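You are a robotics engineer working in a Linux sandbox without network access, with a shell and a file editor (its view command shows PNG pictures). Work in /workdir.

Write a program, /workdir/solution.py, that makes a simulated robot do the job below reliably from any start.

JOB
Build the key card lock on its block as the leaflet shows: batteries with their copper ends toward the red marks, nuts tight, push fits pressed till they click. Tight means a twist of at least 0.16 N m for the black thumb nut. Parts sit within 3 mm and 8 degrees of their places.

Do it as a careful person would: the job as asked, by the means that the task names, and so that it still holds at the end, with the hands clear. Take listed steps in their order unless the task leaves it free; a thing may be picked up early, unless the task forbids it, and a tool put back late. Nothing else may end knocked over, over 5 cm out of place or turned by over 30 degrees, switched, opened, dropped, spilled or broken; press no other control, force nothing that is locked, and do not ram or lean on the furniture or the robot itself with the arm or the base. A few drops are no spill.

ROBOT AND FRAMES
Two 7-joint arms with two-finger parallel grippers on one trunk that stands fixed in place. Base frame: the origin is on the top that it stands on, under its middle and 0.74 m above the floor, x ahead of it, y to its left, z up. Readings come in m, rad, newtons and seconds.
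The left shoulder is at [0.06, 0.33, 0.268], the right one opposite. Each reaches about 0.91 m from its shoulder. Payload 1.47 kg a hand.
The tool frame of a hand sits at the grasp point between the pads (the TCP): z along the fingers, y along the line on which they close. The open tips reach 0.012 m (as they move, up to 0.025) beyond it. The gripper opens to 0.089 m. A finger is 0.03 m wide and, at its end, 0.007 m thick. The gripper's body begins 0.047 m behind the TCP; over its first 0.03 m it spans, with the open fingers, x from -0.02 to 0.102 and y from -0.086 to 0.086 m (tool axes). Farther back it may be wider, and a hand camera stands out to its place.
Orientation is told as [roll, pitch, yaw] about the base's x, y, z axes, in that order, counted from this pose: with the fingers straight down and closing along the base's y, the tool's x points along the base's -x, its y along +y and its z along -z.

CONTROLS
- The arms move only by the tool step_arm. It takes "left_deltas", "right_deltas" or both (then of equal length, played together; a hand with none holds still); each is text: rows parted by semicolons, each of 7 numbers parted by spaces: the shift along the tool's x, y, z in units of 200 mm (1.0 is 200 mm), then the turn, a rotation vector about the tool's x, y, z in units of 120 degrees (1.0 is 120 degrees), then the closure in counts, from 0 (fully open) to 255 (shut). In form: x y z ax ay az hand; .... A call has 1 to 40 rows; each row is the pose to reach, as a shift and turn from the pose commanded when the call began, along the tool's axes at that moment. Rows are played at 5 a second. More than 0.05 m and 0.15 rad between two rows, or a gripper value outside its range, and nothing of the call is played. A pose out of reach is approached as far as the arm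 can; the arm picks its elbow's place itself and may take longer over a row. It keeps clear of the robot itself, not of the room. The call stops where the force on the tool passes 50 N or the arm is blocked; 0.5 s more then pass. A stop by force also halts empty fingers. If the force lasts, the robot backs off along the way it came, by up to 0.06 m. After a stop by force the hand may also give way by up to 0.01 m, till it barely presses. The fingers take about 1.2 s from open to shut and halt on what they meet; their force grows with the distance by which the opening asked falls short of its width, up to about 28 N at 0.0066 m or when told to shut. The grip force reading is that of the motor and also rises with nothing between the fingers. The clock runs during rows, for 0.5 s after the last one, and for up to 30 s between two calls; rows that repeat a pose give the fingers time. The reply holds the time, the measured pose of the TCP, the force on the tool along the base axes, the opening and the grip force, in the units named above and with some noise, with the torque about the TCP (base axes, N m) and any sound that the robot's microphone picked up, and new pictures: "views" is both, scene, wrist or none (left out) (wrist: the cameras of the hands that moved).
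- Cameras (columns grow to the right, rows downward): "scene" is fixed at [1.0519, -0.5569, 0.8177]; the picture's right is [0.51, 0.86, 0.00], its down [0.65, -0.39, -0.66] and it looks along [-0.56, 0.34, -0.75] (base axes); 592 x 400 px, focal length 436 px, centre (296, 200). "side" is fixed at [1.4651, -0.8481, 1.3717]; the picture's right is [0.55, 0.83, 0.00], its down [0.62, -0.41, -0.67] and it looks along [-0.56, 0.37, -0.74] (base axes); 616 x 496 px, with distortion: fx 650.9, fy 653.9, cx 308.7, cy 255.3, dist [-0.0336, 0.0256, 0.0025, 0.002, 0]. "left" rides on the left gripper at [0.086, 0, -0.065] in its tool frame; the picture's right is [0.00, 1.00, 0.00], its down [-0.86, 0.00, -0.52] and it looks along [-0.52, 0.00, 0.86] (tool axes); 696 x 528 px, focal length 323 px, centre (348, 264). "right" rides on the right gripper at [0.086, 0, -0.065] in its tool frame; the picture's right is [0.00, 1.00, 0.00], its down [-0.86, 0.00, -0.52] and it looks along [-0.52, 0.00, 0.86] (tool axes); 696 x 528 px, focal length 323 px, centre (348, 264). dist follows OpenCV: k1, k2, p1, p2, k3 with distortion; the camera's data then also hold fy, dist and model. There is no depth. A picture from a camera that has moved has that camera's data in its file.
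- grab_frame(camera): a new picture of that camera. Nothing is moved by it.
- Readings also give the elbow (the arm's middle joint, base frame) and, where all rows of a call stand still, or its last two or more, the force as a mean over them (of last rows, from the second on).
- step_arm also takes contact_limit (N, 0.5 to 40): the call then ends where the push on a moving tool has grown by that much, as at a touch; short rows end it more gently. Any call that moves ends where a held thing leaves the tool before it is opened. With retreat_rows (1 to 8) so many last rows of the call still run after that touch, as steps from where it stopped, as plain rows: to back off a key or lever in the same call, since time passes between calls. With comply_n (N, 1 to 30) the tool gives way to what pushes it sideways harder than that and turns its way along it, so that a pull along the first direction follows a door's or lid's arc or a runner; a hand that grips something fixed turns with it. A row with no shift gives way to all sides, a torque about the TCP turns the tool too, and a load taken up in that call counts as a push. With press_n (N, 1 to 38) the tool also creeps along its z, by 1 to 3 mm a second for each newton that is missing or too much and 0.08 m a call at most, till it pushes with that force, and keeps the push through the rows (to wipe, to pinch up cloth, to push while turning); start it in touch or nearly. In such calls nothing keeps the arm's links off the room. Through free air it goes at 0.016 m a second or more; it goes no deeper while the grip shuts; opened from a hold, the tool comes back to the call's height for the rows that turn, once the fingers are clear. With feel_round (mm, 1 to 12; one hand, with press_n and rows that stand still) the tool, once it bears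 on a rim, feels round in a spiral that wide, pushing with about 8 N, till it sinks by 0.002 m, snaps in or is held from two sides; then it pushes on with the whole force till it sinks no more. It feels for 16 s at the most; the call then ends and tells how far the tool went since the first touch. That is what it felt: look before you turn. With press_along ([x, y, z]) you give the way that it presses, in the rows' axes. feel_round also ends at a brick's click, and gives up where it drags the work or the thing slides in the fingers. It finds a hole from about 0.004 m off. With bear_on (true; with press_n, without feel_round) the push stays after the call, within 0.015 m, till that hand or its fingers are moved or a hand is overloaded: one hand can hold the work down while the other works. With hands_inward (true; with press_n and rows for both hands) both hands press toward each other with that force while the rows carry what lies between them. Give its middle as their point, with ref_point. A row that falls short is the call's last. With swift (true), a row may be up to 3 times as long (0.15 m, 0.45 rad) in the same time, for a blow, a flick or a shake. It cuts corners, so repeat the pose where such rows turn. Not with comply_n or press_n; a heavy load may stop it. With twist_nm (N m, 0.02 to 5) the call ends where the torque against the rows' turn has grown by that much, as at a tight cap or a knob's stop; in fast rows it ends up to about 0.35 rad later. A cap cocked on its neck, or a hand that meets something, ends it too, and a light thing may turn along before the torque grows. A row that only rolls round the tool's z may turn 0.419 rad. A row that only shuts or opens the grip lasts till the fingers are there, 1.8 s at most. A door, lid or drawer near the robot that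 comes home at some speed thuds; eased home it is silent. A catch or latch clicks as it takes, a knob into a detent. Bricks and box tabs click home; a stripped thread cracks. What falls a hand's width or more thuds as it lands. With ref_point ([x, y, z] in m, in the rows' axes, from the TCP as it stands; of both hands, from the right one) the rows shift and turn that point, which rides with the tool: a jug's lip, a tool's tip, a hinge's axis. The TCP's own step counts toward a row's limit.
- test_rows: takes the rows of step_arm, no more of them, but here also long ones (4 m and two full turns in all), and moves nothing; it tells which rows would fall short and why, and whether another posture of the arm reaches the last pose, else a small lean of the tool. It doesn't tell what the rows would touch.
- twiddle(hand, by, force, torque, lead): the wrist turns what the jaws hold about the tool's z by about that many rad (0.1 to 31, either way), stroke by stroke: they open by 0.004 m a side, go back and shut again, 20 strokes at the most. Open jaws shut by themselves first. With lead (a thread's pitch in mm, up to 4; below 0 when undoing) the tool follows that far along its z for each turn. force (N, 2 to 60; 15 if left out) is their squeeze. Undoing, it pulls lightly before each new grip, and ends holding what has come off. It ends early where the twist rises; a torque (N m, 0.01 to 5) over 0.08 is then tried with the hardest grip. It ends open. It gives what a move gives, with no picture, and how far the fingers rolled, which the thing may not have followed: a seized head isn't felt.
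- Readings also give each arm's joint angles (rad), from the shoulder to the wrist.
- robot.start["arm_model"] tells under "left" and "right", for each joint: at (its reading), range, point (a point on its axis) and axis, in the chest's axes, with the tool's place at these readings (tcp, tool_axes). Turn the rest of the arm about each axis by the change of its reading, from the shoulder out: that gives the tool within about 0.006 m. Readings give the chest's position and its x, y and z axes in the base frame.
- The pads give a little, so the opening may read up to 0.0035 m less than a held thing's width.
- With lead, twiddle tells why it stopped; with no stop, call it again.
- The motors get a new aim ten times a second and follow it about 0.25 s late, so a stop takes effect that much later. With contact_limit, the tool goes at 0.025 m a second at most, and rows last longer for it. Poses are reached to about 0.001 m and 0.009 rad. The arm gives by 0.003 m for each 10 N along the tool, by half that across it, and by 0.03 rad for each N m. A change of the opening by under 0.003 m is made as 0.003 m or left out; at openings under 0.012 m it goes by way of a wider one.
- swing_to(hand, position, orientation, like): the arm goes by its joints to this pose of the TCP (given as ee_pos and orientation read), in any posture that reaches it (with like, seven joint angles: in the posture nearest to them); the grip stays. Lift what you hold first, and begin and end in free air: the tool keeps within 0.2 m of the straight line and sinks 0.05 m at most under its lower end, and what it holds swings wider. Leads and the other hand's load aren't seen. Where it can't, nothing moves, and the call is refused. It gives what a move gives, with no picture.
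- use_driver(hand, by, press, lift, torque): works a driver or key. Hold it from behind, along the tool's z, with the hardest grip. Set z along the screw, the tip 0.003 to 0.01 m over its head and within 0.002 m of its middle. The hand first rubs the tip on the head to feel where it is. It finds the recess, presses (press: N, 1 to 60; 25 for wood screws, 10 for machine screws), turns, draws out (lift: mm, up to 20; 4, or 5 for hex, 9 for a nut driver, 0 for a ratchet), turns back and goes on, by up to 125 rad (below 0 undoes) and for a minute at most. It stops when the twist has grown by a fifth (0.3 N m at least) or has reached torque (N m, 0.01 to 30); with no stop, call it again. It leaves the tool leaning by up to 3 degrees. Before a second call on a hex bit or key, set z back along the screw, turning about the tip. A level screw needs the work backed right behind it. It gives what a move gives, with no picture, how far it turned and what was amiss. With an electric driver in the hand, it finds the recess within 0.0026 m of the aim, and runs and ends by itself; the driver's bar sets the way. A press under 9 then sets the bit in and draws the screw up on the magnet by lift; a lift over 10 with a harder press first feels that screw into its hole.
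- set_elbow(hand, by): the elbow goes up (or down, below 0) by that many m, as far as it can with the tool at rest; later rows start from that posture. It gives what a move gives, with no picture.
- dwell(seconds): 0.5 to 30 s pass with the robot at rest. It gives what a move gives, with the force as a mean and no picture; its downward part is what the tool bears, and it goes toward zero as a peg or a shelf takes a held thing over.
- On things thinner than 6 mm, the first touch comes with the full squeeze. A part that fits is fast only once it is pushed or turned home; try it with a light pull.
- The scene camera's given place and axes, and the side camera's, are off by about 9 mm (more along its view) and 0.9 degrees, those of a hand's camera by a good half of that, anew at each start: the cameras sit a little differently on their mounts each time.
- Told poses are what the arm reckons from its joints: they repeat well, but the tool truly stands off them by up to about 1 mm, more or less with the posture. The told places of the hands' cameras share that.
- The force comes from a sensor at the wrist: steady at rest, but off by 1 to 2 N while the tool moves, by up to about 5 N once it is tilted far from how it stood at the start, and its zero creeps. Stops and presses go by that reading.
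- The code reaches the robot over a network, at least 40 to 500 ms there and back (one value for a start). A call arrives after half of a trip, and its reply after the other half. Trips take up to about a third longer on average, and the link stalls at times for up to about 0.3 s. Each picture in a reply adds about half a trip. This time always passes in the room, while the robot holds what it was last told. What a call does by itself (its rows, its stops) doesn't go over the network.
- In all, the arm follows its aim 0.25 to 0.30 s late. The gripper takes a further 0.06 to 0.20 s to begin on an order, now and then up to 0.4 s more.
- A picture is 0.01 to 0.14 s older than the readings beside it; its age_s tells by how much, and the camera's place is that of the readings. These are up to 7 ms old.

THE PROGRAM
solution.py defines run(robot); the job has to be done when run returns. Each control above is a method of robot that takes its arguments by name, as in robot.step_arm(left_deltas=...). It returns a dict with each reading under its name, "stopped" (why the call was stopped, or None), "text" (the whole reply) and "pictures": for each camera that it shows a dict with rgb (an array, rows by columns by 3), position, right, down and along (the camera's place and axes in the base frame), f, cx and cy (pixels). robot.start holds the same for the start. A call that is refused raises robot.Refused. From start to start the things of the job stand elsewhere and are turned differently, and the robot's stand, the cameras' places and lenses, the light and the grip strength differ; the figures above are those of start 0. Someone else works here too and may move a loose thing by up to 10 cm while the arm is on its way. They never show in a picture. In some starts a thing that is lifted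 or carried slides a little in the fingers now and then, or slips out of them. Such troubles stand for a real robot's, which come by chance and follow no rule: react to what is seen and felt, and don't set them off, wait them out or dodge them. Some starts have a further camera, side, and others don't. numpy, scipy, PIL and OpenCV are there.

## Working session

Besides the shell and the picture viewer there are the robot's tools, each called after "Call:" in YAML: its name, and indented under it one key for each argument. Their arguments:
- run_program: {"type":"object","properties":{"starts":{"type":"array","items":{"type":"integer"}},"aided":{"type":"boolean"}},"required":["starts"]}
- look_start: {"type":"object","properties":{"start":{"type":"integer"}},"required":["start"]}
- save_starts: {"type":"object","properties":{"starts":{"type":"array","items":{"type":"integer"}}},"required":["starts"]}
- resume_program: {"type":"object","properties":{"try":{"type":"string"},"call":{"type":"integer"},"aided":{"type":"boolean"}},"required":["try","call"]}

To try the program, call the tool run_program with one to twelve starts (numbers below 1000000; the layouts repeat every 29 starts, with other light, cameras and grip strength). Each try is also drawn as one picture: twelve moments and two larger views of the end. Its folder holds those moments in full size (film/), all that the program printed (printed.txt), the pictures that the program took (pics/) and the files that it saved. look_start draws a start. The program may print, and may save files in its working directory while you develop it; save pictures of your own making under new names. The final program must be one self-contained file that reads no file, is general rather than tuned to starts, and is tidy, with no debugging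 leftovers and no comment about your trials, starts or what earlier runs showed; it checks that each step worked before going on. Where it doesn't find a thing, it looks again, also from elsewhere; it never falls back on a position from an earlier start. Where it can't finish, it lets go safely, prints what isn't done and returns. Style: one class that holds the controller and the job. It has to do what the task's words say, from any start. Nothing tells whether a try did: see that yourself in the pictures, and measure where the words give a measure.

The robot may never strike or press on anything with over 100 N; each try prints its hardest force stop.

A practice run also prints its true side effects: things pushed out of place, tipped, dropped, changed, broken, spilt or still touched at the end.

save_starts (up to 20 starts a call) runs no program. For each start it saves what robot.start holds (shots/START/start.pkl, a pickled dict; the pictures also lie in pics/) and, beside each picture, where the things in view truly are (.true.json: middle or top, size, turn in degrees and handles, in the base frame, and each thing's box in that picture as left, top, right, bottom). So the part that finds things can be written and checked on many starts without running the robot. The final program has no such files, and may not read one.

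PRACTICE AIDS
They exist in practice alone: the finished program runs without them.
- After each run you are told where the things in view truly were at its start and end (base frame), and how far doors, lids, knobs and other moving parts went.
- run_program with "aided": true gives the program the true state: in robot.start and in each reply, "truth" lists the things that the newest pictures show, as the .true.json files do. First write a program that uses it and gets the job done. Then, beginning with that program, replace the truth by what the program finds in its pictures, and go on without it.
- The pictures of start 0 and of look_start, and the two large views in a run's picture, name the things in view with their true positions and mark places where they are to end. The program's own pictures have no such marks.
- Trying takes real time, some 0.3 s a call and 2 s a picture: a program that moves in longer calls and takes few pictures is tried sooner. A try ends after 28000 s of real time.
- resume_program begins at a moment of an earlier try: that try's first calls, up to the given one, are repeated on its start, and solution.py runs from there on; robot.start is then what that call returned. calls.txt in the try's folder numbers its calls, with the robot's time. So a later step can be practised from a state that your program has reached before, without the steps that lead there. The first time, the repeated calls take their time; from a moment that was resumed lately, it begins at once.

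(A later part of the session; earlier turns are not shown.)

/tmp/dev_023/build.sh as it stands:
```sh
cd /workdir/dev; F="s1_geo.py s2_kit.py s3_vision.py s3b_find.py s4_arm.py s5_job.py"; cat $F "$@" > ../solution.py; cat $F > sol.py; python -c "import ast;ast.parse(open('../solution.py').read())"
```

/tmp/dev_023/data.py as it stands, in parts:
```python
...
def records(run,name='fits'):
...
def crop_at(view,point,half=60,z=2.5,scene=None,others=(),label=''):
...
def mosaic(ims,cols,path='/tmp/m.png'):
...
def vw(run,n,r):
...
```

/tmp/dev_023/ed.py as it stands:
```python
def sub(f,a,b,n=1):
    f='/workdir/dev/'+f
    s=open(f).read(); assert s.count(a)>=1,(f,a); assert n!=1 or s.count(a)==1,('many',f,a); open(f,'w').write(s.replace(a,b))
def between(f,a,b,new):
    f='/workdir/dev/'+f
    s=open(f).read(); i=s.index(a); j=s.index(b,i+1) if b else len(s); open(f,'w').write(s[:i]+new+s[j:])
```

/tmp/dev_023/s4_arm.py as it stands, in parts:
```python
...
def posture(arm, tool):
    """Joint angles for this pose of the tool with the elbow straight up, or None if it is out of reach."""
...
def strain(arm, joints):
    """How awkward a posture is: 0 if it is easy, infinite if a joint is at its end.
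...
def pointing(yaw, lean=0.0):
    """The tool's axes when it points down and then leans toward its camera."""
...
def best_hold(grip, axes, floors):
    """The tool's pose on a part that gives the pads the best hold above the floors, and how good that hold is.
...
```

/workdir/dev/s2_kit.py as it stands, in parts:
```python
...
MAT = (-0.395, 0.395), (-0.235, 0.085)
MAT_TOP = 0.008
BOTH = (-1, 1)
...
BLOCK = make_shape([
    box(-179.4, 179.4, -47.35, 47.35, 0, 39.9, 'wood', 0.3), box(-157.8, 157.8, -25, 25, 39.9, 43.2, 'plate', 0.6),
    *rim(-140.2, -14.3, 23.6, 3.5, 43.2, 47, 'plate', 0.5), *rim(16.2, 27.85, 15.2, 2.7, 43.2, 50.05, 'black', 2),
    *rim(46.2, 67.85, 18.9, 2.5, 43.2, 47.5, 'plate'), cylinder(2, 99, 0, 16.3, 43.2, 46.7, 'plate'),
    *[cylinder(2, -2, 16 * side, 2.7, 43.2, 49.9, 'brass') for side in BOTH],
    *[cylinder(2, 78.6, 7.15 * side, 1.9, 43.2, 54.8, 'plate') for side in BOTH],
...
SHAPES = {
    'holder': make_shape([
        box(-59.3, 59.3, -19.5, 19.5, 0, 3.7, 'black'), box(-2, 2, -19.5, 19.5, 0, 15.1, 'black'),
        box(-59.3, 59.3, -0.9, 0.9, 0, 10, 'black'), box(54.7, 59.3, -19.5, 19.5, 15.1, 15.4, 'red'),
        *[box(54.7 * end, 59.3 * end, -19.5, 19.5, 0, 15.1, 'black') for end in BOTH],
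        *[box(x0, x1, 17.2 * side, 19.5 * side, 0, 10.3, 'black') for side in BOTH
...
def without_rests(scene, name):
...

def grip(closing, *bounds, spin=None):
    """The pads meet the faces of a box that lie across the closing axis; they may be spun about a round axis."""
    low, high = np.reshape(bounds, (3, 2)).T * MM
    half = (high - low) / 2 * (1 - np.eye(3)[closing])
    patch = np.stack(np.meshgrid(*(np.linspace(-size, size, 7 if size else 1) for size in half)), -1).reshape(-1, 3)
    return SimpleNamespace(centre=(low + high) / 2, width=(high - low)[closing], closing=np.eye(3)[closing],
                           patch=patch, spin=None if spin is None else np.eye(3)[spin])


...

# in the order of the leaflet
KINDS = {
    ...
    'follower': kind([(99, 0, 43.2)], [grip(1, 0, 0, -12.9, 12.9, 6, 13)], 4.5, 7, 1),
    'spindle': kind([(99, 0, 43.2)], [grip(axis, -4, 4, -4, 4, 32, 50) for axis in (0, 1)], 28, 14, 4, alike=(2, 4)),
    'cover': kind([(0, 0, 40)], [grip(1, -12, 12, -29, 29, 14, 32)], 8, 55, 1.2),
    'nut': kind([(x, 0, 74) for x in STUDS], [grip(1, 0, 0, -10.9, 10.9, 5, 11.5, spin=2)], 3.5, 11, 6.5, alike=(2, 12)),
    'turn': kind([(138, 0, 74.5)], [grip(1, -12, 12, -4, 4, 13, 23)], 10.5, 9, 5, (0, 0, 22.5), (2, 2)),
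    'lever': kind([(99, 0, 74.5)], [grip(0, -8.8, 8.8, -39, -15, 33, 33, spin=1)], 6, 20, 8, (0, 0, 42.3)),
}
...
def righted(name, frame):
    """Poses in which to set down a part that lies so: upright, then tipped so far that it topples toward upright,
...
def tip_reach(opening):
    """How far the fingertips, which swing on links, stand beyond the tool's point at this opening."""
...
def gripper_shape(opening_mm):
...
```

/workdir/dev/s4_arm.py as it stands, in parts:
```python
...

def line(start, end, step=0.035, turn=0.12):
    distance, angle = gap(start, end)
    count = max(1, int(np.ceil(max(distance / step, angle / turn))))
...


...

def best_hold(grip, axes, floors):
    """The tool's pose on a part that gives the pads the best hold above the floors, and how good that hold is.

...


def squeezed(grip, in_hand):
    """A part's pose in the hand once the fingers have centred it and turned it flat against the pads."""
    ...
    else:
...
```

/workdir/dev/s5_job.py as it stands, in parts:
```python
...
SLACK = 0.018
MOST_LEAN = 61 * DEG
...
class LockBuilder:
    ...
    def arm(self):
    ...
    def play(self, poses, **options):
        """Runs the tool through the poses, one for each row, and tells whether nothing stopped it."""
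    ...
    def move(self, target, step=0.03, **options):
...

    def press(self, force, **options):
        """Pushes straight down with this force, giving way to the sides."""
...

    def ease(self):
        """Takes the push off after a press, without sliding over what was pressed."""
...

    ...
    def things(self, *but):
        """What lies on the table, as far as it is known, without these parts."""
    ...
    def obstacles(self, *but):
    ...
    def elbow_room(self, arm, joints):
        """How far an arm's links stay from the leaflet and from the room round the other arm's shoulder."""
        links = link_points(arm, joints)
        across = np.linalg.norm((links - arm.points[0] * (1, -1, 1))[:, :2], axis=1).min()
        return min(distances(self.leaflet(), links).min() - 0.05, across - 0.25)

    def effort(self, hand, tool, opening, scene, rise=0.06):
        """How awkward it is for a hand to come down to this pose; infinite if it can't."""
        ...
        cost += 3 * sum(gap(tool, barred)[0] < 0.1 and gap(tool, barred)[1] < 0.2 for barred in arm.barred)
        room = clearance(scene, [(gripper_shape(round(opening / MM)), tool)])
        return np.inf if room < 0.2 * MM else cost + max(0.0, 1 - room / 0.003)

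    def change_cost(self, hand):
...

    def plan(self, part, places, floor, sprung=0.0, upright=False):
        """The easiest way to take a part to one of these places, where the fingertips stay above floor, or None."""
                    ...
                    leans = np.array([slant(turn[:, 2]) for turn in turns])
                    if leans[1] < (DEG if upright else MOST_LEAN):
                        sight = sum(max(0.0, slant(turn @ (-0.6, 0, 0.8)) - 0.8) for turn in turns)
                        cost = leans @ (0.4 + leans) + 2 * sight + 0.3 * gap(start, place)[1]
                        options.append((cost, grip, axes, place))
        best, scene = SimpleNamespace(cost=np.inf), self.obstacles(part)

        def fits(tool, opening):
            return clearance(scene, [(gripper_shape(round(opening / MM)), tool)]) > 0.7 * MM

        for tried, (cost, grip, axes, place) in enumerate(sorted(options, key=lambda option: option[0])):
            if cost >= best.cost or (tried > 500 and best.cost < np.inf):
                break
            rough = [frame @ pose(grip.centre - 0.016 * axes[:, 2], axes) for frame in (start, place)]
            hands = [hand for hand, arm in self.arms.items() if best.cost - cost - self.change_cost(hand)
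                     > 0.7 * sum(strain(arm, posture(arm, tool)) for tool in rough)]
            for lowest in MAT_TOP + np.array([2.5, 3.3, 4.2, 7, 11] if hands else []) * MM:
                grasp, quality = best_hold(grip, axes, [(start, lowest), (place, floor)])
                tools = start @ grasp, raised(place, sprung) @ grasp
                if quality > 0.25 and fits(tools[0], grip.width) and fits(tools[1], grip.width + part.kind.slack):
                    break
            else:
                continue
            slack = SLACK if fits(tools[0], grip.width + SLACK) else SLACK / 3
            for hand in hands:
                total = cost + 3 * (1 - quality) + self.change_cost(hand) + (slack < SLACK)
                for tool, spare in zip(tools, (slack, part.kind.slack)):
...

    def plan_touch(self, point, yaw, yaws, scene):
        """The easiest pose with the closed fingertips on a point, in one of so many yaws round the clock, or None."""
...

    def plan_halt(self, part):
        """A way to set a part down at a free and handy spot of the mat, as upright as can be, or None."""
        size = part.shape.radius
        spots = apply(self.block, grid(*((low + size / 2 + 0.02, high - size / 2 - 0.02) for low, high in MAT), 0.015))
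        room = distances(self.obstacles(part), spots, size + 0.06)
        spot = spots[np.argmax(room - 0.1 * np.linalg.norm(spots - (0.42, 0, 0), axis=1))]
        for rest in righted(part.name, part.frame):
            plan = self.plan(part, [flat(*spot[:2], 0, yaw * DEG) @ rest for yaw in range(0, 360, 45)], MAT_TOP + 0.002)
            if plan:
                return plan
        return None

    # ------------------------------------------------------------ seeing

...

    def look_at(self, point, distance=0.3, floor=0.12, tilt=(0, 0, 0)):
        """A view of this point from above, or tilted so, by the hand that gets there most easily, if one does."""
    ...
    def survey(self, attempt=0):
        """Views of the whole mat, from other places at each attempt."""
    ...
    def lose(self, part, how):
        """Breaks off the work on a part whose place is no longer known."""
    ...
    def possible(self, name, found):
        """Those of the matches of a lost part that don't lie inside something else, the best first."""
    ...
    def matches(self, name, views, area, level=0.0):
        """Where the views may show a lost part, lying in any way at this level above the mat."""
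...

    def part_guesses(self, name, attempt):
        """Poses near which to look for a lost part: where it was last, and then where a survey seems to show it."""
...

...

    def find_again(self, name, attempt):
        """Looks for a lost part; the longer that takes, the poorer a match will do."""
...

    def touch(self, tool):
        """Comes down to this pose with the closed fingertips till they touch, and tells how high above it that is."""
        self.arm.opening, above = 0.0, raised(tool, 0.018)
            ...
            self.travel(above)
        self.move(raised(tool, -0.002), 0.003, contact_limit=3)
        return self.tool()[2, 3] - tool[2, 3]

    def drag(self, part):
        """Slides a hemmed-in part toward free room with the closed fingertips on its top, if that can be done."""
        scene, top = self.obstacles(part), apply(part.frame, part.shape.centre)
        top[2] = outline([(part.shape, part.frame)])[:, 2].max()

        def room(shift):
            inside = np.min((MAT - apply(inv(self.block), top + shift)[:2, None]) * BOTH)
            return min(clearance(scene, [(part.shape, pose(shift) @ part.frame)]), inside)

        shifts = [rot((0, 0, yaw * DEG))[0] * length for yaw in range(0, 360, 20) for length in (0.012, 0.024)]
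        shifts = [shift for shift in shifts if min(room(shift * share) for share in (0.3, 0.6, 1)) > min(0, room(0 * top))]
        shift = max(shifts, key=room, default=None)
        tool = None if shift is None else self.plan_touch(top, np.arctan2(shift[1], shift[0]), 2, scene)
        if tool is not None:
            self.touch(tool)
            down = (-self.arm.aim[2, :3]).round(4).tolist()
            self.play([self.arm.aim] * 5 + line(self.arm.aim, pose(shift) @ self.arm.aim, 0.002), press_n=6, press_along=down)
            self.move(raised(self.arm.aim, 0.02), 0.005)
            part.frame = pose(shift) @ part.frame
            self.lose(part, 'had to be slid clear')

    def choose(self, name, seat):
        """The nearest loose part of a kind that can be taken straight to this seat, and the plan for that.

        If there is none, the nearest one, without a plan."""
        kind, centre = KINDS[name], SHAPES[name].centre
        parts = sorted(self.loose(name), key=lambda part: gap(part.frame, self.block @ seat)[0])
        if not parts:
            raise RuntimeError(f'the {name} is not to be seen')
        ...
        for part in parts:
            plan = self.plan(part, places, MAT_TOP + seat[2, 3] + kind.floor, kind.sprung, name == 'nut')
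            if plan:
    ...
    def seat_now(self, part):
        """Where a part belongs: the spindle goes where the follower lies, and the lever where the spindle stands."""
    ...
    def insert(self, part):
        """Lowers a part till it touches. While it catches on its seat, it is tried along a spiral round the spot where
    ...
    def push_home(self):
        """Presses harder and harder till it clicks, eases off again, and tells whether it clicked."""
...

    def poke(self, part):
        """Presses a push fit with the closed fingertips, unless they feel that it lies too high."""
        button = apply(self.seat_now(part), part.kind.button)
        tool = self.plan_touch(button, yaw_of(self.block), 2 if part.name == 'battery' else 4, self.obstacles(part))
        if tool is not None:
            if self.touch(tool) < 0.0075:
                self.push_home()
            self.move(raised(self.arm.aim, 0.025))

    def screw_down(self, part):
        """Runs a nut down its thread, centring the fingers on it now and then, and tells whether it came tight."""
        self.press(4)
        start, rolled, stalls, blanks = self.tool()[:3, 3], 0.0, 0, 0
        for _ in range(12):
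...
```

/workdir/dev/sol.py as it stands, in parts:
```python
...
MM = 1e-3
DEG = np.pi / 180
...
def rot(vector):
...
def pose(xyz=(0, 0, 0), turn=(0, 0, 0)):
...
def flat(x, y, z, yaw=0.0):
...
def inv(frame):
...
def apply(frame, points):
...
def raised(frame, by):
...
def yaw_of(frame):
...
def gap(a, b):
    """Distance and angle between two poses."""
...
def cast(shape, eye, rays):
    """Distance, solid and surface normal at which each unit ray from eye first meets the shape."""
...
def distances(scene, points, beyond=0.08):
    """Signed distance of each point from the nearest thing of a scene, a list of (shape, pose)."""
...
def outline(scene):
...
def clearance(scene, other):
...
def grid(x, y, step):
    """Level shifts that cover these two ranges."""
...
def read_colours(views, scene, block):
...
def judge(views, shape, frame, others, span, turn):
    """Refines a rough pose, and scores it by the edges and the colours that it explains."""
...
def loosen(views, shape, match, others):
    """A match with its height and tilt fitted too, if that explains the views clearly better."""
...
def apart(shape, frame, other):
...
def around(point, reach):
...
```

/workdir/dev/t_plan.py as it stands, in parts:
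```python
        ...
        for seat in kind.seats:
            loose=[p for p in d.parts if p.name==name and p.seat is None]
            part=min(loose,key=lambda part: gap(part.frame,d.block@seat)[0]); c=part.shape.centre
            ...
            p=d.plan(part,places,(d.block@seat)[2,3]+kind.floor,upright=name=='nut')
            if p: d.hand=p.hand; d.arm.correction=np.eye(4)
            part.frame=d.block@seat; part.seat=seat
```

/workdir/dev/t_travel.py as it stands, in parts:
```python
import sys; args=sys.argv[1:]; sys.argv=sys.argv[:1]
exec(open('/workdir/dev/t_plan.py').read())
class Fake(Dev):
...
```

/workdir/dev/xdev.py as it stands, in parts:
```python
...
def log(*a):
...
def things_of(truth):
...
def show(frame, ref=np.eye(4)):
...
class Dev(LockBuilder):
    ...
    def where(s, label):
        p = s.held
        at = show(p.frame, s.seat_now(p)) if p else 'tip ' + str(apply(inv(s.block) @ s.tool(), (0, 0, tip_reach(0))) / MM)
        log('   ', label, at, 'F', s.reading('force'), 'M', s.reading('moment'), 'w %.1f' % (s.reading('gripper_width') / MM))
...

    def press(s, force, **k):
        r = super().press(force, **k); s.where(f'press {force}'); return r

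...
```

```bash
cd /workdir && cat > /tmp/a4.py <<'E'
exec(open('/workdir/dev/data.py').read())
ims=[]
for n in (82,85):
    last=None
    for r in records(f'/workdir/runs/024_start{n}','views'):
        for t in things_of(r['truth']):
            if t['name']=='lever handle' and r['block'] is not None:
                k=(tuple(t['centre']),t['yaw'],t['tilt'])
                if k!=last and r['call']<170:
                    print(n,r['call'],r['who'],r['time'],(apply(inv(r['block']),t['centre'])/MM).round(),t['yaw'],t['tilt'],t['foot_top_z'])
                    ims.append(crop_at(vw('024',n,r),t['centre'],130,1.5,label=f"{n} {r['call']}"))
                last=k
mosaic(ims[:9],3)
E
python3 /tmp/a4.py; grep -n "" runs/024_start85/dev.txt | sed -n '/PLAN lever right cost 7/,/TROUBLE/p' | cut -c1-170
```

```text
82 13 calibrate_camera 39.2 [327. -84.  21.] 1.0 0 [0.008, 0.05]
82 50 confirm 117.6 [ 384. -129.   10.] -48.0 90 [0.004, 0.033]
85 18 calibrate_camera 46.2 [318. -83.  21.] 5.0 0 [0.008, 0.05]
85 72 confirm 167.7 [ 250. -209.   11.] 168.0 90 [0.005, 0.032]
85 121 confirm 255.7 [ 250. -209.   11.] 167.0 90 [0.005, 0.032]
85 135 look_at 284.2 [349.   3.  11.] 170.0 90 [0.005, 0.032]
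30:PLAN lever right cost 7.12 lean 52/59 x-axis [ 0.58 -0.74  0.34] tip [ -4.49 -32.65  33.  ] slack 18 1.7 s at 229 s
31:    confirm (-0.01 -0.64 0.52 | 0.57 -0.00 0.01)
32:    TRUE lever off by [ 0.7 -1.6  0.8] yaw -70 tilt 90
33:    confirm (0.00 0.43 -0.09 | 0.11 -0.00 0.00)
34:    taken w 17.9 28.4 q [-0.01  0.92  0.    1.37 -1.87  0.18  2.  ]
35:    FORGET lever
36:TROUBLE the lever had to be set down for a better grip at call 129 275 s
```

View /tmp/m.png

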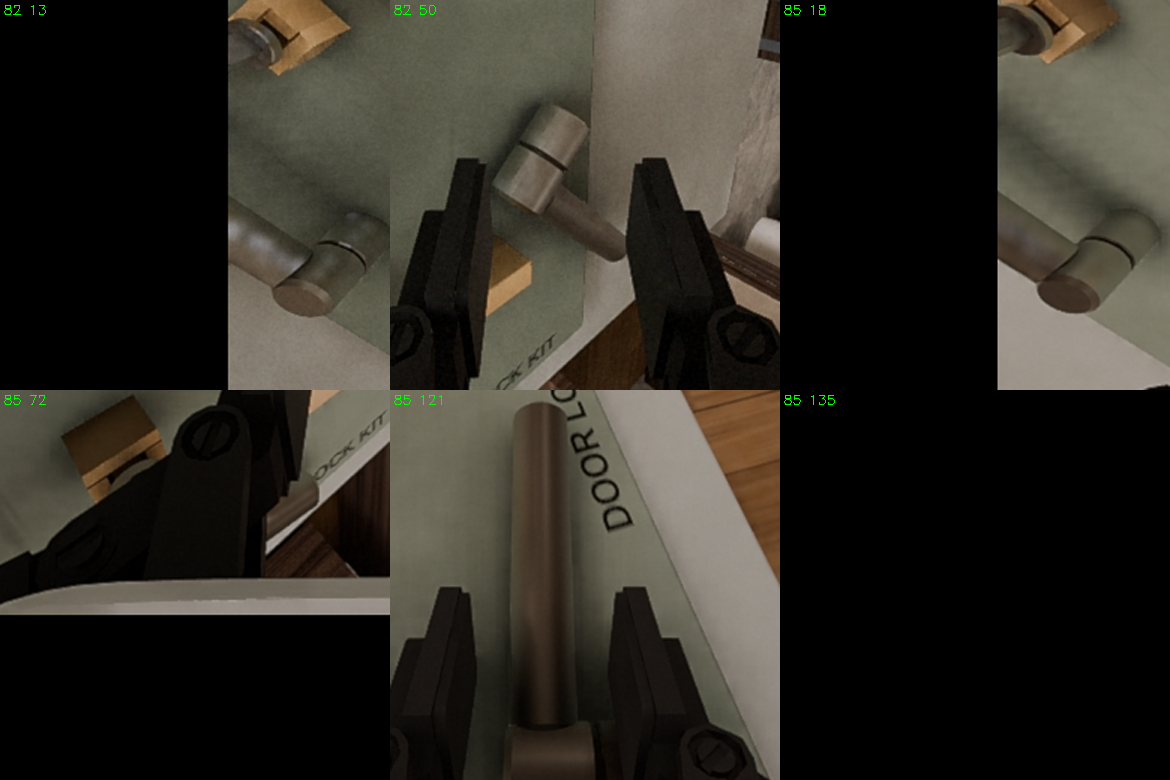

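```bash
cd /workdir && python3 - <<'E'
import re
t=open('runs/024_start82/log.txt').read().split('#### ')
for b in t[42:52]:
    L=b.split('\n'); print(L[0][:20],'|',*[l.split(': ')[1] for l in L if l.startswith(('time_s','right_ee_pos','right_force','right_joint','right_gripper_w'))])
E
cat > /tmp/a5.py <<'E'
exec(open('/workdir/dev/data.py').read())
for r in records(f'/workdir/runs/024_start82','views'):
    for t in things_of(r['truth']):
        if t['name']=='lever handle': print(r['call'],r['time'],t['centre'],t['yaw'],t['tilt'])
E
python3 /tmp/a5.py; ls runs/024_start82/film; sed -n 1,59p dev/s4_arm.py
```

```text
42 step_arm {'right_ | 76.9 [0.6981, -0.3473, 0.2169] [0.2, 0.1, 0.1] 0.0888 [-0.131, 0.48, 0.003, 1.487, 0.37, 1.063, -1.34]
43 swing_to {'hand': | 79.3 [0.8198, -0.2935, 0.2168] [0.1, 0.1, 0.0] 0.0888 [0.056, 0.846, -0.003, 0.946, -0.023, 1.004, 0.065]
44 step_arm {'right_ | 80.4 [0.8181, -0.294, 0.2185] [-0.1, 0.2, 0.2] 0.0888 [0.052, 0.827, 0.0, 0.979, -0.017, 0.983, 0.059]
45 grab_frame {'came |
46 grab_frame {'came |
47 step_arm {'right_ | 113.3 [0.8182, -0.294, 0.2185] [-0.2, -0.2, 0.2] 0.0355 [0.052, 0.827, 0.0, 0.979, -0.017, 0.983, 0.059]
48 swing_to {'hand': | 116.5 [0.8661, -0.2577, 0.1047] [0.2, -0.1, 0.0] 0.0355 [0.113, 0.974, 0.012, 1.283, 0.548, 0.103, -2.051]
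49 step_arm {'right_ | 117.6 [0.867, -0.258, 0.0906] [0.0, 0.1, -0.3] 0.0355 [0.122, 1.005, 0.002, 1.265, 0.541, 0.094, -2.033]
50 grab_frame {'came |
51 step_arm {'right_ | 120.6 [0.8669, -0.2581, 0.0903] [0.0, 0.3, 0.1] 0.0414 [0.122, 1.005, 0.0, 1.267, 0.541, 0.094, -2.033]
9 32.2 [0.898, -0.277, 0.029] 1.0 0
13 39.2 [0.898, -0.277, 0.029] 1.0 0
17 44.1 [0.898, -0.277, 0.029] 1.0 0
21 49.3 [0.898, -0.277, 0.029] 1.0 0
25 54.2 [0.898, -0.277, 0.029] 1.0 0
29 61.0 [0.898, -0.277, 0.029] 1.0 0
33 66.8 [0.898, -0.277, 0.029] 1.0 0
37 71.0 [0.898, -0.277, 0.029] 1.0 0
41 75.5 [0.898, -0.277, 0.029] 1.0 0
45 80.4 [0.898, -0.277, 0.029] 1.0 0
50 117.6 [0.963, -0.321, 0.018] -48.0 90
56 127.3 [0.963, -0.321, 0.018] -48.0 90
59 132.0 [0.963, -0.321, 0.018] -48.0 90
00_0s.png
01_10s.png
02_27s.png
03_38s.png
04_49s.png
05_54s.png
06_67s.png
07_72s.png
08_111s.png
09_126s.png
10_135s.png
11_143s.png
# ---------------------------------------------------------------- the arms

STRETCHED = 0.40


def make_arm(start, hand):
    model, chest = start['arm_model'][hand], pose(start['chest position'], np.array(start['chest axes']).T)
    axes = np.array(model['axis']) @ chest[:3, :3].T
    tool = pose(model['tcp'], Rotation.from_matrix(np.array(model['tool_axes']).T).as_matrix())
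    return SimpleNamespace(at=np.array(model['at']), limits=np.array(model['range']), tool=chest @ tool,
                           points=apply(chest, model['point']), axes=axes / np.linalg.norm(axes, axis=1)[:, None])


def forward(arm, joints):
    """The tool's pose, and the point and axis of each joint."""
    turn, shift, points, axes = np.eye(3), np.zeros(3), [], []
    for point, axis, change in zip(arm.points, arm.axes, joints - arm.at):
        points.append(turn @ point + shift)
        axes.append(turn @ axis)
        turn = turn @ rot(axis * change)
        shift = points[-1] - turn @ point
    return pose(shift, turn) @ arm.tool, np.array(points), np.array(axes)


def posture(arm, tool):
    """Joint angles for this pose of the tool with the elbow straight up, or None if it is out of reach."""
    out = tool[:3, 3] - 0.247 * tool[:3, 2] - arm.points[0]
    if np.linalg.norm(out) > 0.79:
        return None
    joints = np.array([np.arctan2(out[1], out[0]) * arm.axes[0, 2], 0.3, 0, 1.7, 0, 1.1, 0])
    here, _, axes = forward(arm, joints)
    joints[6] = np.arctan2(np.cross(here[:3, 0], tool[:3, 0]) @ axes[6], here[:3, 0] @ tool[:3, 0])
    for _ in range(25):
        here, points, axes = forward(arm, joints)
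        error = np.r_[tool[:3, 3] - here[:3, 3], 0.3 * rotvec(tool @ inv(here))]
        if np.linalg.norm(error) < 0.1 * MM:
            joints[6] = wrap(joints[6])
            return joints
        slopes = np.vstack([np.cross(axes, here[:3, 3] - points).T, 0.3 * axes.T]) * (1, 1, 0, 1, 1, 1, 1)
        step = slopes.T @ np.linalg.solve(slopes @ slopes.T + 1e-5 * np.eye(6), error)
        joints = joints + step * min(1.0, 0.5 / np.abs(step).max())
        joints[3] = max(joints[3], STRETCHED + 0.05)
    return None


def within_reach(arm, tool):
    """This pose, drawn toward the shoulder as far as it has to be."""
    for share in np.arange(0, 0.5, 0.015):
        nearer = pose(share * (arm.points[0] - tool[:3, 3]) * (1, 1, 0)) @ tool
        if posture(arm, nearer) is not None:
            return nearer
    raise RuntimeError('a place is out of reach')


def strain(arm, joints):
    """How awkward a posture is: 0 if it is easy, infinite if a joint is at its end.

    The last joint is never quite at its end, since the arm can swing its elbow aside to help it."""
    if joints is None:
```

```bash
cd /workdir
python3 - <<'E'
import sys; sys.path.insert(0,'/workdir/dev')
from ed import *
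f='s4_arm.py'
between(f,'def best_hold','def squeezed','''def best_hold(shape, grip, axes, floors):
    """The tool's pose on a part that gives the pads the best hold, and how good that hold is.

    The fingers keep clear of what juts out beside the gripped faces, and above the floors. Each floor is the part's
    pose and the height that the fingertips have to keep there."""
    aside, depth = np.arange(-12, 13)[:, None] * MM, np.arange(0, 30, 0.25) * MM
    juts = (shape.outline - grip.centre) @ axes
    juts = juts[np.abs(np.abs(juts[:, 1]) - grip.width / 2 - 0.012) < 0.011]
    deepest = np.where(np.abs(juts[:, 0] - aside) < 0.0158, juts[:, 2], 1).min(1, initial=1, keepdims=True)
    tips, free = grip.centre + aside[..., None] * axes[:, 0] + depth[:, None] * axes[:, 2], depth < deepest - 1.5 * MM
    for frame, height in floors:
        dip = np.abs(frame[2, :3] @ axes[:, :2]) @ (0.015, grip.width / 2 + 0.012)
        free &= apply(frame, tips)[..., 2] - dip >= height
    if not free.any():
        return None, 0.0
    tips = tips[free]
    (aside, _, depth), patch = ((tips - grip.centre) @ axes).T, grip.patch @ axes
    inside = np.minimum(0.015 - np.abs(patch[:, :1] - aside), depth - patch[:, 2:])
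    quality = np.clip(inside / 0.003, 0, 1).mean(0)
    best = np.argmax(quality - 8 * np.abs(aside) - 2 * np.abs(depth - 0.009))
    return pose(tips[best] - axes[:, 2] * tip_reach(grip.width), axes), quality[best]


def gripper_room(scene, tool, opening):
    """How far the gripper stays from a scene; below zero also if it dips into the mat."""
    gripper = [(gripper_shape(round(opening / MM)), tool)]
    points = outline(gripper)
    behind = np.maximum(0, -(points - tool[:3, 3]) @ tool[:3, 2])
    return clearance(scene, gripper) if (points[:, 2] - 0.1 * behind).min() > MAT_TOP else -1.0


''')
f='s5_job.py'
sub(f,'''        room = clearance(scene, [(gripper_shape(round(opening / MM)), tool)])
''','''        room = gripper_room(scene, tool, opening)
''')
sub(f,'''        """How far an arm's links stay from the leaflet and from the room round the other arm's shoulder."""''','''        """How far an arm's links stay from the leaflet, the table and the room round the other arm's shoulder."""''')
sub(f,'''.min() - 0.05, across - 0.25)''','''.min() - 0.05, links[:, 2].min() - 0.1, across - 0.25)''')
between(f,'''        best, scene = SimpleNamespace(cost=np.inf)''','''            for hand in hands:
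''','''        best, scene = SimpleNamespace(cost=np.inf), self.obstacles(part)
        for tried, (cost, grip, axes, place) in enumerate(sorted(options, key=lambda option: option[0])):
            if cost >= best.cost or (tried > 500 and best.cost < np.inf):
                break
            hands = None
            for lowest in MAT_TOP + np.array([2.5, 3.3, 4.2, 7, 11, 17, 25]) * MM:
                grasp, quality = best_hold(part.shape, grip, axes, [(start, lowest), (place, floor)])
                if quality < 0.25:
                    break
                tools = start @ grasp, raised(place, sprung) @ grasp
                able = [hand for hand, arm in self.arms.items() if best.cost - cost - self.change_cost(hand)
                        > sum(strain(arm, posture(arm, tool)) for tool in tools)]
                if not able or all(gripper_room(scene, tool, grip.width + spare) > 0.7 * MM
                                   for tool, spare in zip(tools, (0, part.kind.slack))):
                    hands = able
                    break
            if not hands:
                continue
            slack = SLACK if gripper_room(scene, tools[0], grip.width + SLACK) > 0.7 * MM else SLACK / 3
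''')
sub(f,"if leans[1] < (DEG if upright else MOST_LEAN):","if leans[1] < most_lean:")
sub(f,"def plan(self, part, places, floor, sprung=0.0, upright=False):","def plan(self, part, places, floor, sprung=0.0, most_lean=MOST_LEAN):")
sub(f,"kind.sprung, name == 'nut')","kind.sprung, kind.lean)")
sub(f,"cost = leans @ (0.4 + leans) + 2 * sight + 0.3 * gap(start, place)[1]","cost = grip.cost + leans @ (0.4 + leans) + 2 * sight + 0.3 * gap(start, place)[1]")
between(f,'    def plan_halt','    # ------------------------------------------------------------ seeing','''    def plan_halt(self, part):
        """A way to set a part down at a free and handy spot of the mat, as upright as can be, or None."""
        size = part.shape.radius
        spots = apply(self.block, grid(*((low + size / 2 + 0.02, high - size / 2 - 0.02) for low, high in MAT), 0.015))
        reach = np.min([np.linalg.norm((spots - arm.points[0])[:, :2], axis=1) for arm in self.arms.values()], axis=0)
        spot = spots[np.argmax(distances(self.obstacles(part), spots, size + 0.05) - 0.3 * np.abs(reach - 0.45))]
        for rest in righted(part.name, part.frame):
            plan = self.plan(part, [flat(*spot[:2], 0, yaw * DEG) @ rest for yaw in range(0, 360, 45)], MAT_TOP + 0.002)
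            if plan:
                return plan
        return None

''')
between(f,'    def drag(self','    def choose','''    def drag(self, part):
        """Slides a hemmed-in part toward free room, with the slanted fingertips on its rear edge, if that can be done."""
        scene, middle, options = self.obstacles(part), apply(part.frame, part.shape.centre), []
        top = outline([(part.shape, part.frame)])[:, 2].max()

        def room(shift):
            on_mat = np.min((MAT - apply(inv(self.block), middle + shift)[:2, None]) * BOTH)
            return min(clearance(scene, [(part.shape, pose(shift) @ part.frame)]), on_mat)

        for yaw, length in product(yaw_of(part.frame) + np.arange(0, 360, 30) * DEG, (0.012, 0.024)):
            way = np.array([np.cos(yaw), np.sin(yaw), 0])
            rooms = [room(way * length * share) for share in (0, 0.3, 0.6, 1)]
            ray = way @ part.frame[:3, :3]
            behind = 1.003 - min(1, cast(part.shape, part.shape.centre - ray, ray[None])[0][0])
            point = (middle - way * behind) * (1, 1, 0) + (0, 0, top)
            for side in BOTH if min(rooms) >= min(0, rooms[0]) and rooms[-1] > rooms[0] + 0.003 else []:
                tool = tips_on(point, yaw + np.pi * (side < 0), side * 25 * DEG)
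                cost = max(self.effort(self.hand, at, 0, scene) for at in (tool, pose(way * length) @ tool))
                options.append((cost - 300 * rooms[-1], tool, pose(way * length)))
        cost, tool, shift = min(options, key=lambda option: option[0], default=(np.inf, None, None))
        if cost < np.inf:
            self.touch(tool, 0.008)
            self.press(6, line(self.arm.aim, shift @ self.arm.aim, 0.002))
            self.move(raised(self.arm.aim, 0.02), 0.005)
            part.frame = shift @ part.frame
            self.lose(part, 'had to be slid clear')

''')
sub(f,'''    def touch(self, tool):
        """Comes down to this pose with the closed fingertips till they touch, and tells how high above it that is."""''','''    def touch(self, tool, beyond=0.002):
        """Comes down to this pose with the closed fingertips till they touch, and tells how high above it that is."""''')
sub(f,"self.move(raised(tool, -0.002), 0.003, contact_limit=3)\n        return","self.move(raised(tool, -beyond), 0.003, contact_limit=3)\n        return")
between(f,'    def press(self','    def ease','''    def press(self, force, stroke=()):
        """Pushes straight down with this force, and then either goes through a stroke or gives way to the sides."""
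        down, options = (-self.arm.aim[2, :3]).round(4).tolist(), {} if stroke else {'comply_n': 1.5}
        return self.play([self.arm.aim] * 7 + list(stroke), press_n=force, press_along=down, **options)

''')
between(f,'    def plan_touch','    def plan_halt','')
between(f,'    def poke(self','    def screw_down','''    def poke(self, part):
        """Presses a push fit with the closed fingertips, unless they feel that it lies too high."""
        button, scene, options = apply(self.seat_now(part), part.kind.button), self.obstacles(part), []
        for yaw, lean in product(range(0, 360, 180 if part.name == 'battery' else 90), (0, 10, 20, 30)):
            tool = tips_on(button, yaw_of(self.block) + yaw * DEG, lean * DEG)
            options.append((self.effort(self.hand, raised(tool, 0.001), 0, scene) + 3 * lean * DEG, tool))
        cost, tool = min(options, key=lambda option: option[0])
        if cost < np.inf:
            if self.touch(tool) < 0.0075:
                self.push_home()
            self.move(raised(self.arm.aim, 0.025))

''')
sub('s4_arm.py','''def line(start''','''def tips_on(point, yaw, lean):
    """The tool's pose in which the closed fingertips, or their lower edge if they lean, rest on a point."""
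    return pose(point, pointing(yaw, lean)) @ pose((0.015 * np.sign(lean), 0, -tip_reach(0)))


def line(start''')
# searching on raised surfaces
between(f,'    def part_guesses','    def find_again','''    def raised_matches(self, name, views, area, levels):
        read_colours(views, [], self.block)
        return [match for level in levels for match in self.matches(name, views, area, level)]

    def part_guesses(self, name, attempt):
        """Poses near which to look for a lost part: where it was last, and then where a survey seems to show it."""
        if name in self.last_seen:
            yield self.last_seen[name]
        views, margin, tried = self.survey(attempt), 0.015 * attempt * np.array(BOTH), []
        read_colours(views, without_rests(self.things(), name), self.block)
        found = self.matches(name, views, (self.block, *(MAT + margin)))
        for shape, frame in self.things():
            if shape is BLOCK or shape is SHAPES['cover']:
                levels = (0.042, 0.052) if shape is BLOCK else [frame[2, 3] + shape.high[2] - MAT_TOP]
                found += self.raised_matches(name, views, (frame, *zip(shape.low[:2], shape.high[:2])), levels)
        for match in self.possible(name, found):
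            if len(tried) < 4 and all(apart(SHAPES[name], match.frame, frame) > 0.05 for frame in tried):
                tried.append(match.frame)
                yield match.frame

    def inspect(self, name, guess):
        """Looks round a pose from three sides, and gives the best matches of a lost part there.

        The part may lie on the mat, on the block or the cover, or askew on something else."""
        shape, others = SHAPES[name], self.things()
        point = apply(guess, shape.centre) * (1, 1, 0) + (0, 0, MAT_TOP)
        levels = np.array([0.034, 0.041, 0.048, 0.056, 0.064, 0.074])
        levels = levels[distances(others, point + np.outer(levels, (0, 0, 1))) < 0.02]
        views = [view for angle in (0, 2.1, 4.2) for view in self.look_at(
            point + (0, 0, 0.05 * bool(len(levels))), 0.21, 0.135, 0.5 * np.array([np.cos(angle), np.sin(angle), 0]))]
        if not views:
            return []
        read_colours(views, without_rests(others, name), self.block)
        found = self.matches(name, views, around(point, 0.11))
        if len(levels):
            found += self.raised_matches(name, views, around(point, 0.035), levels)
        found += [judge(views, shape, raised(guess, rise), others, 0.008, 0.15) for rise in (0, 0.004)[:1 + len(levels)]]
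        return self.possible(name, [loosen(views, shape, match, others) for match in self.possible(name, found)[:3]])

''')
f='s2_kit.py'
between(f,'def grip(','# in the order of the leaflet','''def grip(closing, *bounds, spin=None, cost=0):
    """The pads meet the faces of a box that lie across the closing axis; they may be spun about a round axis."""
    low, high = np.reshape(bounds, (3, 2)).T * MM
    half = (high - low) / 2 * (1 - np.eye(3)[closing])
    patch = np.stack(np.meshgrid(*(np.linspace(-size, size, 7 if size else 1) for size in half)), -1).reshape(-1, 3)
    return SimpleNamespace(centre=(low + high) / 2, width=(high - low)[closing], closing=np.eye(3)[closing],
                           patch=patch, spin=None if spin is None else np.eye(3)[spin], cost=cost)


def kind(seats, grips, floor, entry, entered, button=None, alike=(2, 1), sprung=0, slack=9, lean=61):
    """How a kind of part goes on.

    The fingertips stay above floor. The part can first meet its seat when it is entry above it, and it has found
    its way in once it is less than entered above it. A push fit is pressed at its button, and springs may hold it
    up by sprung till then. alike is an axis and the number of turns about it after which the part is the same.
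    To let go of it, the fingers open by slack. At the seat, the tool slants by less than lean."""
    return SimpleNamespace(seats=[pose(np.array(seat) * MM) for seat in seats], grips=grips, floor=floor * MM,
                           entry=entry * MM, entered=entered * MM, button=button and np.array(button) * MM,
                           alike=[rot(np.eye(3)[alike[0]] * 2 * np.pi * k / alike[1]) for k in range(alike[1])],
                           yaws=alike[1] if alike[0] == 2 else 1, sprung=sprung * MM, slack=slack * MM, lean=lean * DEG)


''')
sub(f,"for axis in (0, 1)], 28, 14, 4,","for axis in (0, 1)], 15, 14, 4,")
sub(f,"3.5, 11, 6.5, alike=(2, 12)),","3.5, 11, 6.5,\n                alike=(2, 12), lean=1),")
sub(f,"[grip(0, -8.8, 8.8, -39, -15, 33, 33, spin=1)], 6, 20, 8, (0, 0, 42.3)),","[grip(0, -8.8, 8.8, y - 12, y + 12, 33, 33, spin=1, cost=cost)\n                                    for y, cost in ((-29, 0), (-60, 3))], 6, 20, 8, (0, 0, 42.3), lean=91),")
f='xdev.py'
sub(f,"show(p.frame, s.seat_now(p)) if p else","show(p.frame, s.seat_now(p) if hasattr(p, 'goal') else s.block) if p else")
sub(f,'''    def press(s, force, **k):
        r = super().press(force, **k)''','''    def press(s, force, *k):
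        r = super().press(force, *k)''')
between('t_plan.py','''            loose=[p for''','''            if p: d.hand''','''            part,p=d.choose(name,seat)
''')
E
sh dev/build.sh xdev.py /tmp/x1.py; python3 dev/t_plan.py 0 9 22 | cut -c1-140; cd /tmp/dev_023; grep -h "^PLAN" /workdir/runs/023_start58/dev.txt | head -9 | cut -c1-140
```

```text
== start 0
PLAN holder right cost 0.82 lean 0/0 x-axis [ 1. -0. -0.] tip [-0.  0.  5.] slack 18 0.1 s at 0 s
PLAN battery right cost 1.48 lean 0/0 x-axis [ 1. -0.  0.] tip [ 0.   -0.    4.25] slack 18 0.5 s at 0 s
PLAN battery right cost 0.50 lean 0/0 x-axis [ 1. -0.  0.] tip [ 0.   -0.    4.25] slack 18 0.4 s at 0 s
PLAN battery right cost 1.22 lean 0/15 x-axis [ 1. -0.  0.] tip [ 0.   -0.    4.25] slack 18 0.8 s at 0 s
PLAN battery right cost 2.92 lean 8/17 x-axis [0.99 0.03 0.13] tip [ 6.27 -0.    5.3 ] slack 18 1.0 s at 0 s
PLAN reader right cost 0.00 lean 0/0 x-axis [ 1. -0. -0.] tip [11.   0.   3.9] slack 18 0.1 s at 0 s
PLAN motor right cost 0.39 lean 0/0 x-axis [ 1. -0. -0.] tip [-0.  0.  6.] slack 18 0.1 s at 0 s
PLAN follower right cost 2.32 lean 30/30 x-axis [ 0.87 -0.    0.5 ] tip [12.39  0.   12.04] slack 18 0.2 s at 0 s
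PLAN spindle right cost 1.01 lean 23/23 x-axis [ 0.92 -0.    0.38] tip [ 3.73  0.   31.99] slack 18 0.4 s at 0 s
PLAN cover right cost 0.00 lean 0/0 x-axis [ 1. -0. -0.] tip [-0.  0. 11.] slack 18 0.1 s at 0 s
PLAN nut right cost 0.27 lean 0/0 x-axis [-0.26 -0.97 -0.  ] tip [0.  0.  3.5] slack 18 0.9 s at 0 s
PLAN nut right cost 0.27 lean 0/0 x-axis [-0.5  -0.87 -0.  ] tip [0.  0.  3.5] slack 18 0.8 s at 0 s
PLAN turn right cost 0.80 lean 7/7 x-axis [ 0.99 -0.    0.13] tip [ 0.72  0.   12.55] slack 18 0.2 s at 0 s
PLAN lever right cost 3.52 lean 45/45 x-axis [-0.  1.  0.] tip [  6.36 -29.    26.64] slack 18 0.9 s at 0 s
== start 9
PLAN holder right cost 2.40 lean 0/0 x-axis [ 1. -0. -0.] tip [-0.  0.  5.] slack 18 0.2 s at 0 s
PLAN battery right cost 1.19 lean 0/0 x-axis [ 1. -0.  0.] tip [ 0.   -0.    4.25] slack 18 0.4 s at 0 s
PLAN battery right cost 0.25 lean 0/0 x-axis [ 1. -0.  0.] tip [ 0.   -0.    4.25] slack 18 0.3 s at 0 s
PLAN battery right cost 0.77 lean 0/15 x-axis [ 1. -0.  0.] tip [ 0.   -0.    4.25] slack 18 0.9 s at 0 s
PLAN battery right cost 1.63 lean 0/15 x-axis [ 1. -0.  0.] tip [ 0.   -0.    4.25] slack 18 0.8 s at 0 s
PLAN reader right cost 0.97 lean 7/7 x-axis [ 0.99 -0.    0.13] tip [16.38  0.    5.83] slack 18 0.2 s at 0 s
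PLAN motor left cost 1.81 lean 7/7 x-axis [-0.99  0.    0.13] tip [-4.55  0.    8.06] slack 18 0.2 s at 0 s
PLAN follower left cost 0.71 lean 0/0 x-axis [-1.  0. -0.] tip [0.  0.  4.5] slack 18 0.2 s at 0 s
PLAN spindle left cost 0.00 lean 0/0 x-axis [ 0. -1. -0.] tip [ 0.  0. 29.] slack 18 0.1 s at 0 s
PLAN cover left cost 0.00 lean 0/0 x-axis [-1.  0. -0.] tip [ 0.  0. 11.] slack 18 0.0 s at 0 s
PLAN nut left cost 0.33 lean 0/0 x-axis [ 0.97  0.26 -0.  ] tip [-0.  -0.   3.5] slack 18 1.2 s at 0 s
PLAN nut left cost 0.28 lean 0/0 x-axis [ 0.87  0.5  -0.  ] tip [-0.  -0.   3.5] slack 18 0.8 s at 0 s
PLAN turn left cost 0.27 lean 0/0 x-axis [ 1. -0. -0.] tip [-0.   0.  10.5] slack 18 0.0 s at 0 s
PLAN lever left cost 0.00 lean 0/0 x-axis [ 0. -1. -0.] tip [  0. -29.  24.] slack 18 0.1 s at 0 s
== start 22
PLAN holder left cost 1.86 lean 15/15 x-axis [-0.97 -0.    0.26] tip [-1.55  0.    9.09] slack 18 0.1 s at 0 s
PLAN battery left cost 2.27 lean 8/17 x-axis [0.99 0.03 0.13] tip [ 4.36 -0.    4.55] slack 18 0.7 s at 0 s
PLAN battery left cost 0.40 lean 7/7 x-axis [-0.99 -0.    0.13] tip [-4.36  0.    4.55] slack 18 0.4 s at 0 s
PLAN battery left cost 3.88 lean 22/27 x-axis [-0.92  0.1   0.37] tip [-5.64  0.    9.07] slack 18 0.7 s at 0 s
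PLAN battery left cost 4.88 lean 23/27 x-axis [0.92 0.1  0.37] tip [5.64 0.   9.07] slack 18 0.5 s at 0 s
PLAN reader left cost 0.00 lean 0/0 x-axis [-1. -0. -0.] tip [11.   0.   3.9] slack 18 0.0 s at 0 s
PLAN motor left cost 0.39 lean 0/0 x-axis [-1. -0. -0.] tip [0. 0. 6.] slack 18 0.0 s at 0 s
PLAN follower left cost 1.96 lean 8/8 x-axis [-0.99 -0.   -0.13] tip [11.49  0.    6.47] slack 18 0.2 s at 0 s
PLAN spindle left cost 0.57 lean 8/8 x-axis [-0.99 -0.   -0.13] tip [ 1.6   0.   28.85] slack 18 0.2 s at 0 s
PLAN cover left cost 0.00 lean 0/0 x-axis [-1. -0. -0.] tip [ 0.  0. 11.] slack 18 0.0 s at 0 s
PLAN nut left cost 0.27 lean 0/0 x-axis [-1. -0. -0.] tip [0.  0.  3.5] slack 18 1.0 s at 0 s
PLAN nut left cost 0.27 lean 0/0 x-axis [-1. -0. -0.] tip [0.  0.  3.5] slack 18 1.0 s at 0 s
PLAN turn left cost 0.52 lean 0/0 x-axis [-1. -0. -0.] tip [ 0.   0.  10.5] slack 18 0.1 s at 0 s
PLAN lever left cost 1.00 lean 21/21 x-axis [-0.07 -0.97  0.25] tip [  2.25 -31.33  24.6 ] slack 18 0.7 s at 0 s
PLAN holder right cost 0.77 lean 0/0 x-axis [ 1.  0. -0.] tip [-0.    0.    5.25] slack 18 0.1 s at 81 s
PLAN battery right cost 1.48 lean 0/0 x-axis [ 1. -0. -0.] tip [ 0.   -0.    4.25] slack 18 0.8 s at 158 s
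PLAN battery right cost 0.50 lean 0/0 x-axis [1. 0. 0.] tip [ 0.   -0.    4.25] slack 18 0.6 s at 204 s
PLAN battery right cost 1.23 lean 0/15 x-axis [ 1. -0. -0.] tip [ 0.   -0.    4.25] slack 18 1.8 s at 243 s
PLAN battery right cost 2.93 lean 7/17 x-axis [0.99 0.03 0.13] tip [ 6.27 -0.    5.3 ] slack 18 4.3 s at 284 s
PLAN reader right cost 0.00 lean 0/0 x-axis [ 1.  0. -0.] tip [11.   0.   3.9] slack 18 0.1 s at 334 s
PLAN motor right cost 0.40 lean 0/0 x-axis [ 1. -0. -0.] tip [-0.    0.    6.25] slack 18 0.0 s at 379 s
PLAN follower right cost 2.39 lean 30/30 x-axis [ 0.87 -0.    0.5 ] tip [11.89  0.   12.9 ] slack 18 0.2 s at 424 s
PLAN spindle right cost 1.12 lean 22/23 x-axis [ 0.92 -0.    0.38] tip [ 0.   -9.47 33.83] slack 18 0.5 s at 458 s
```

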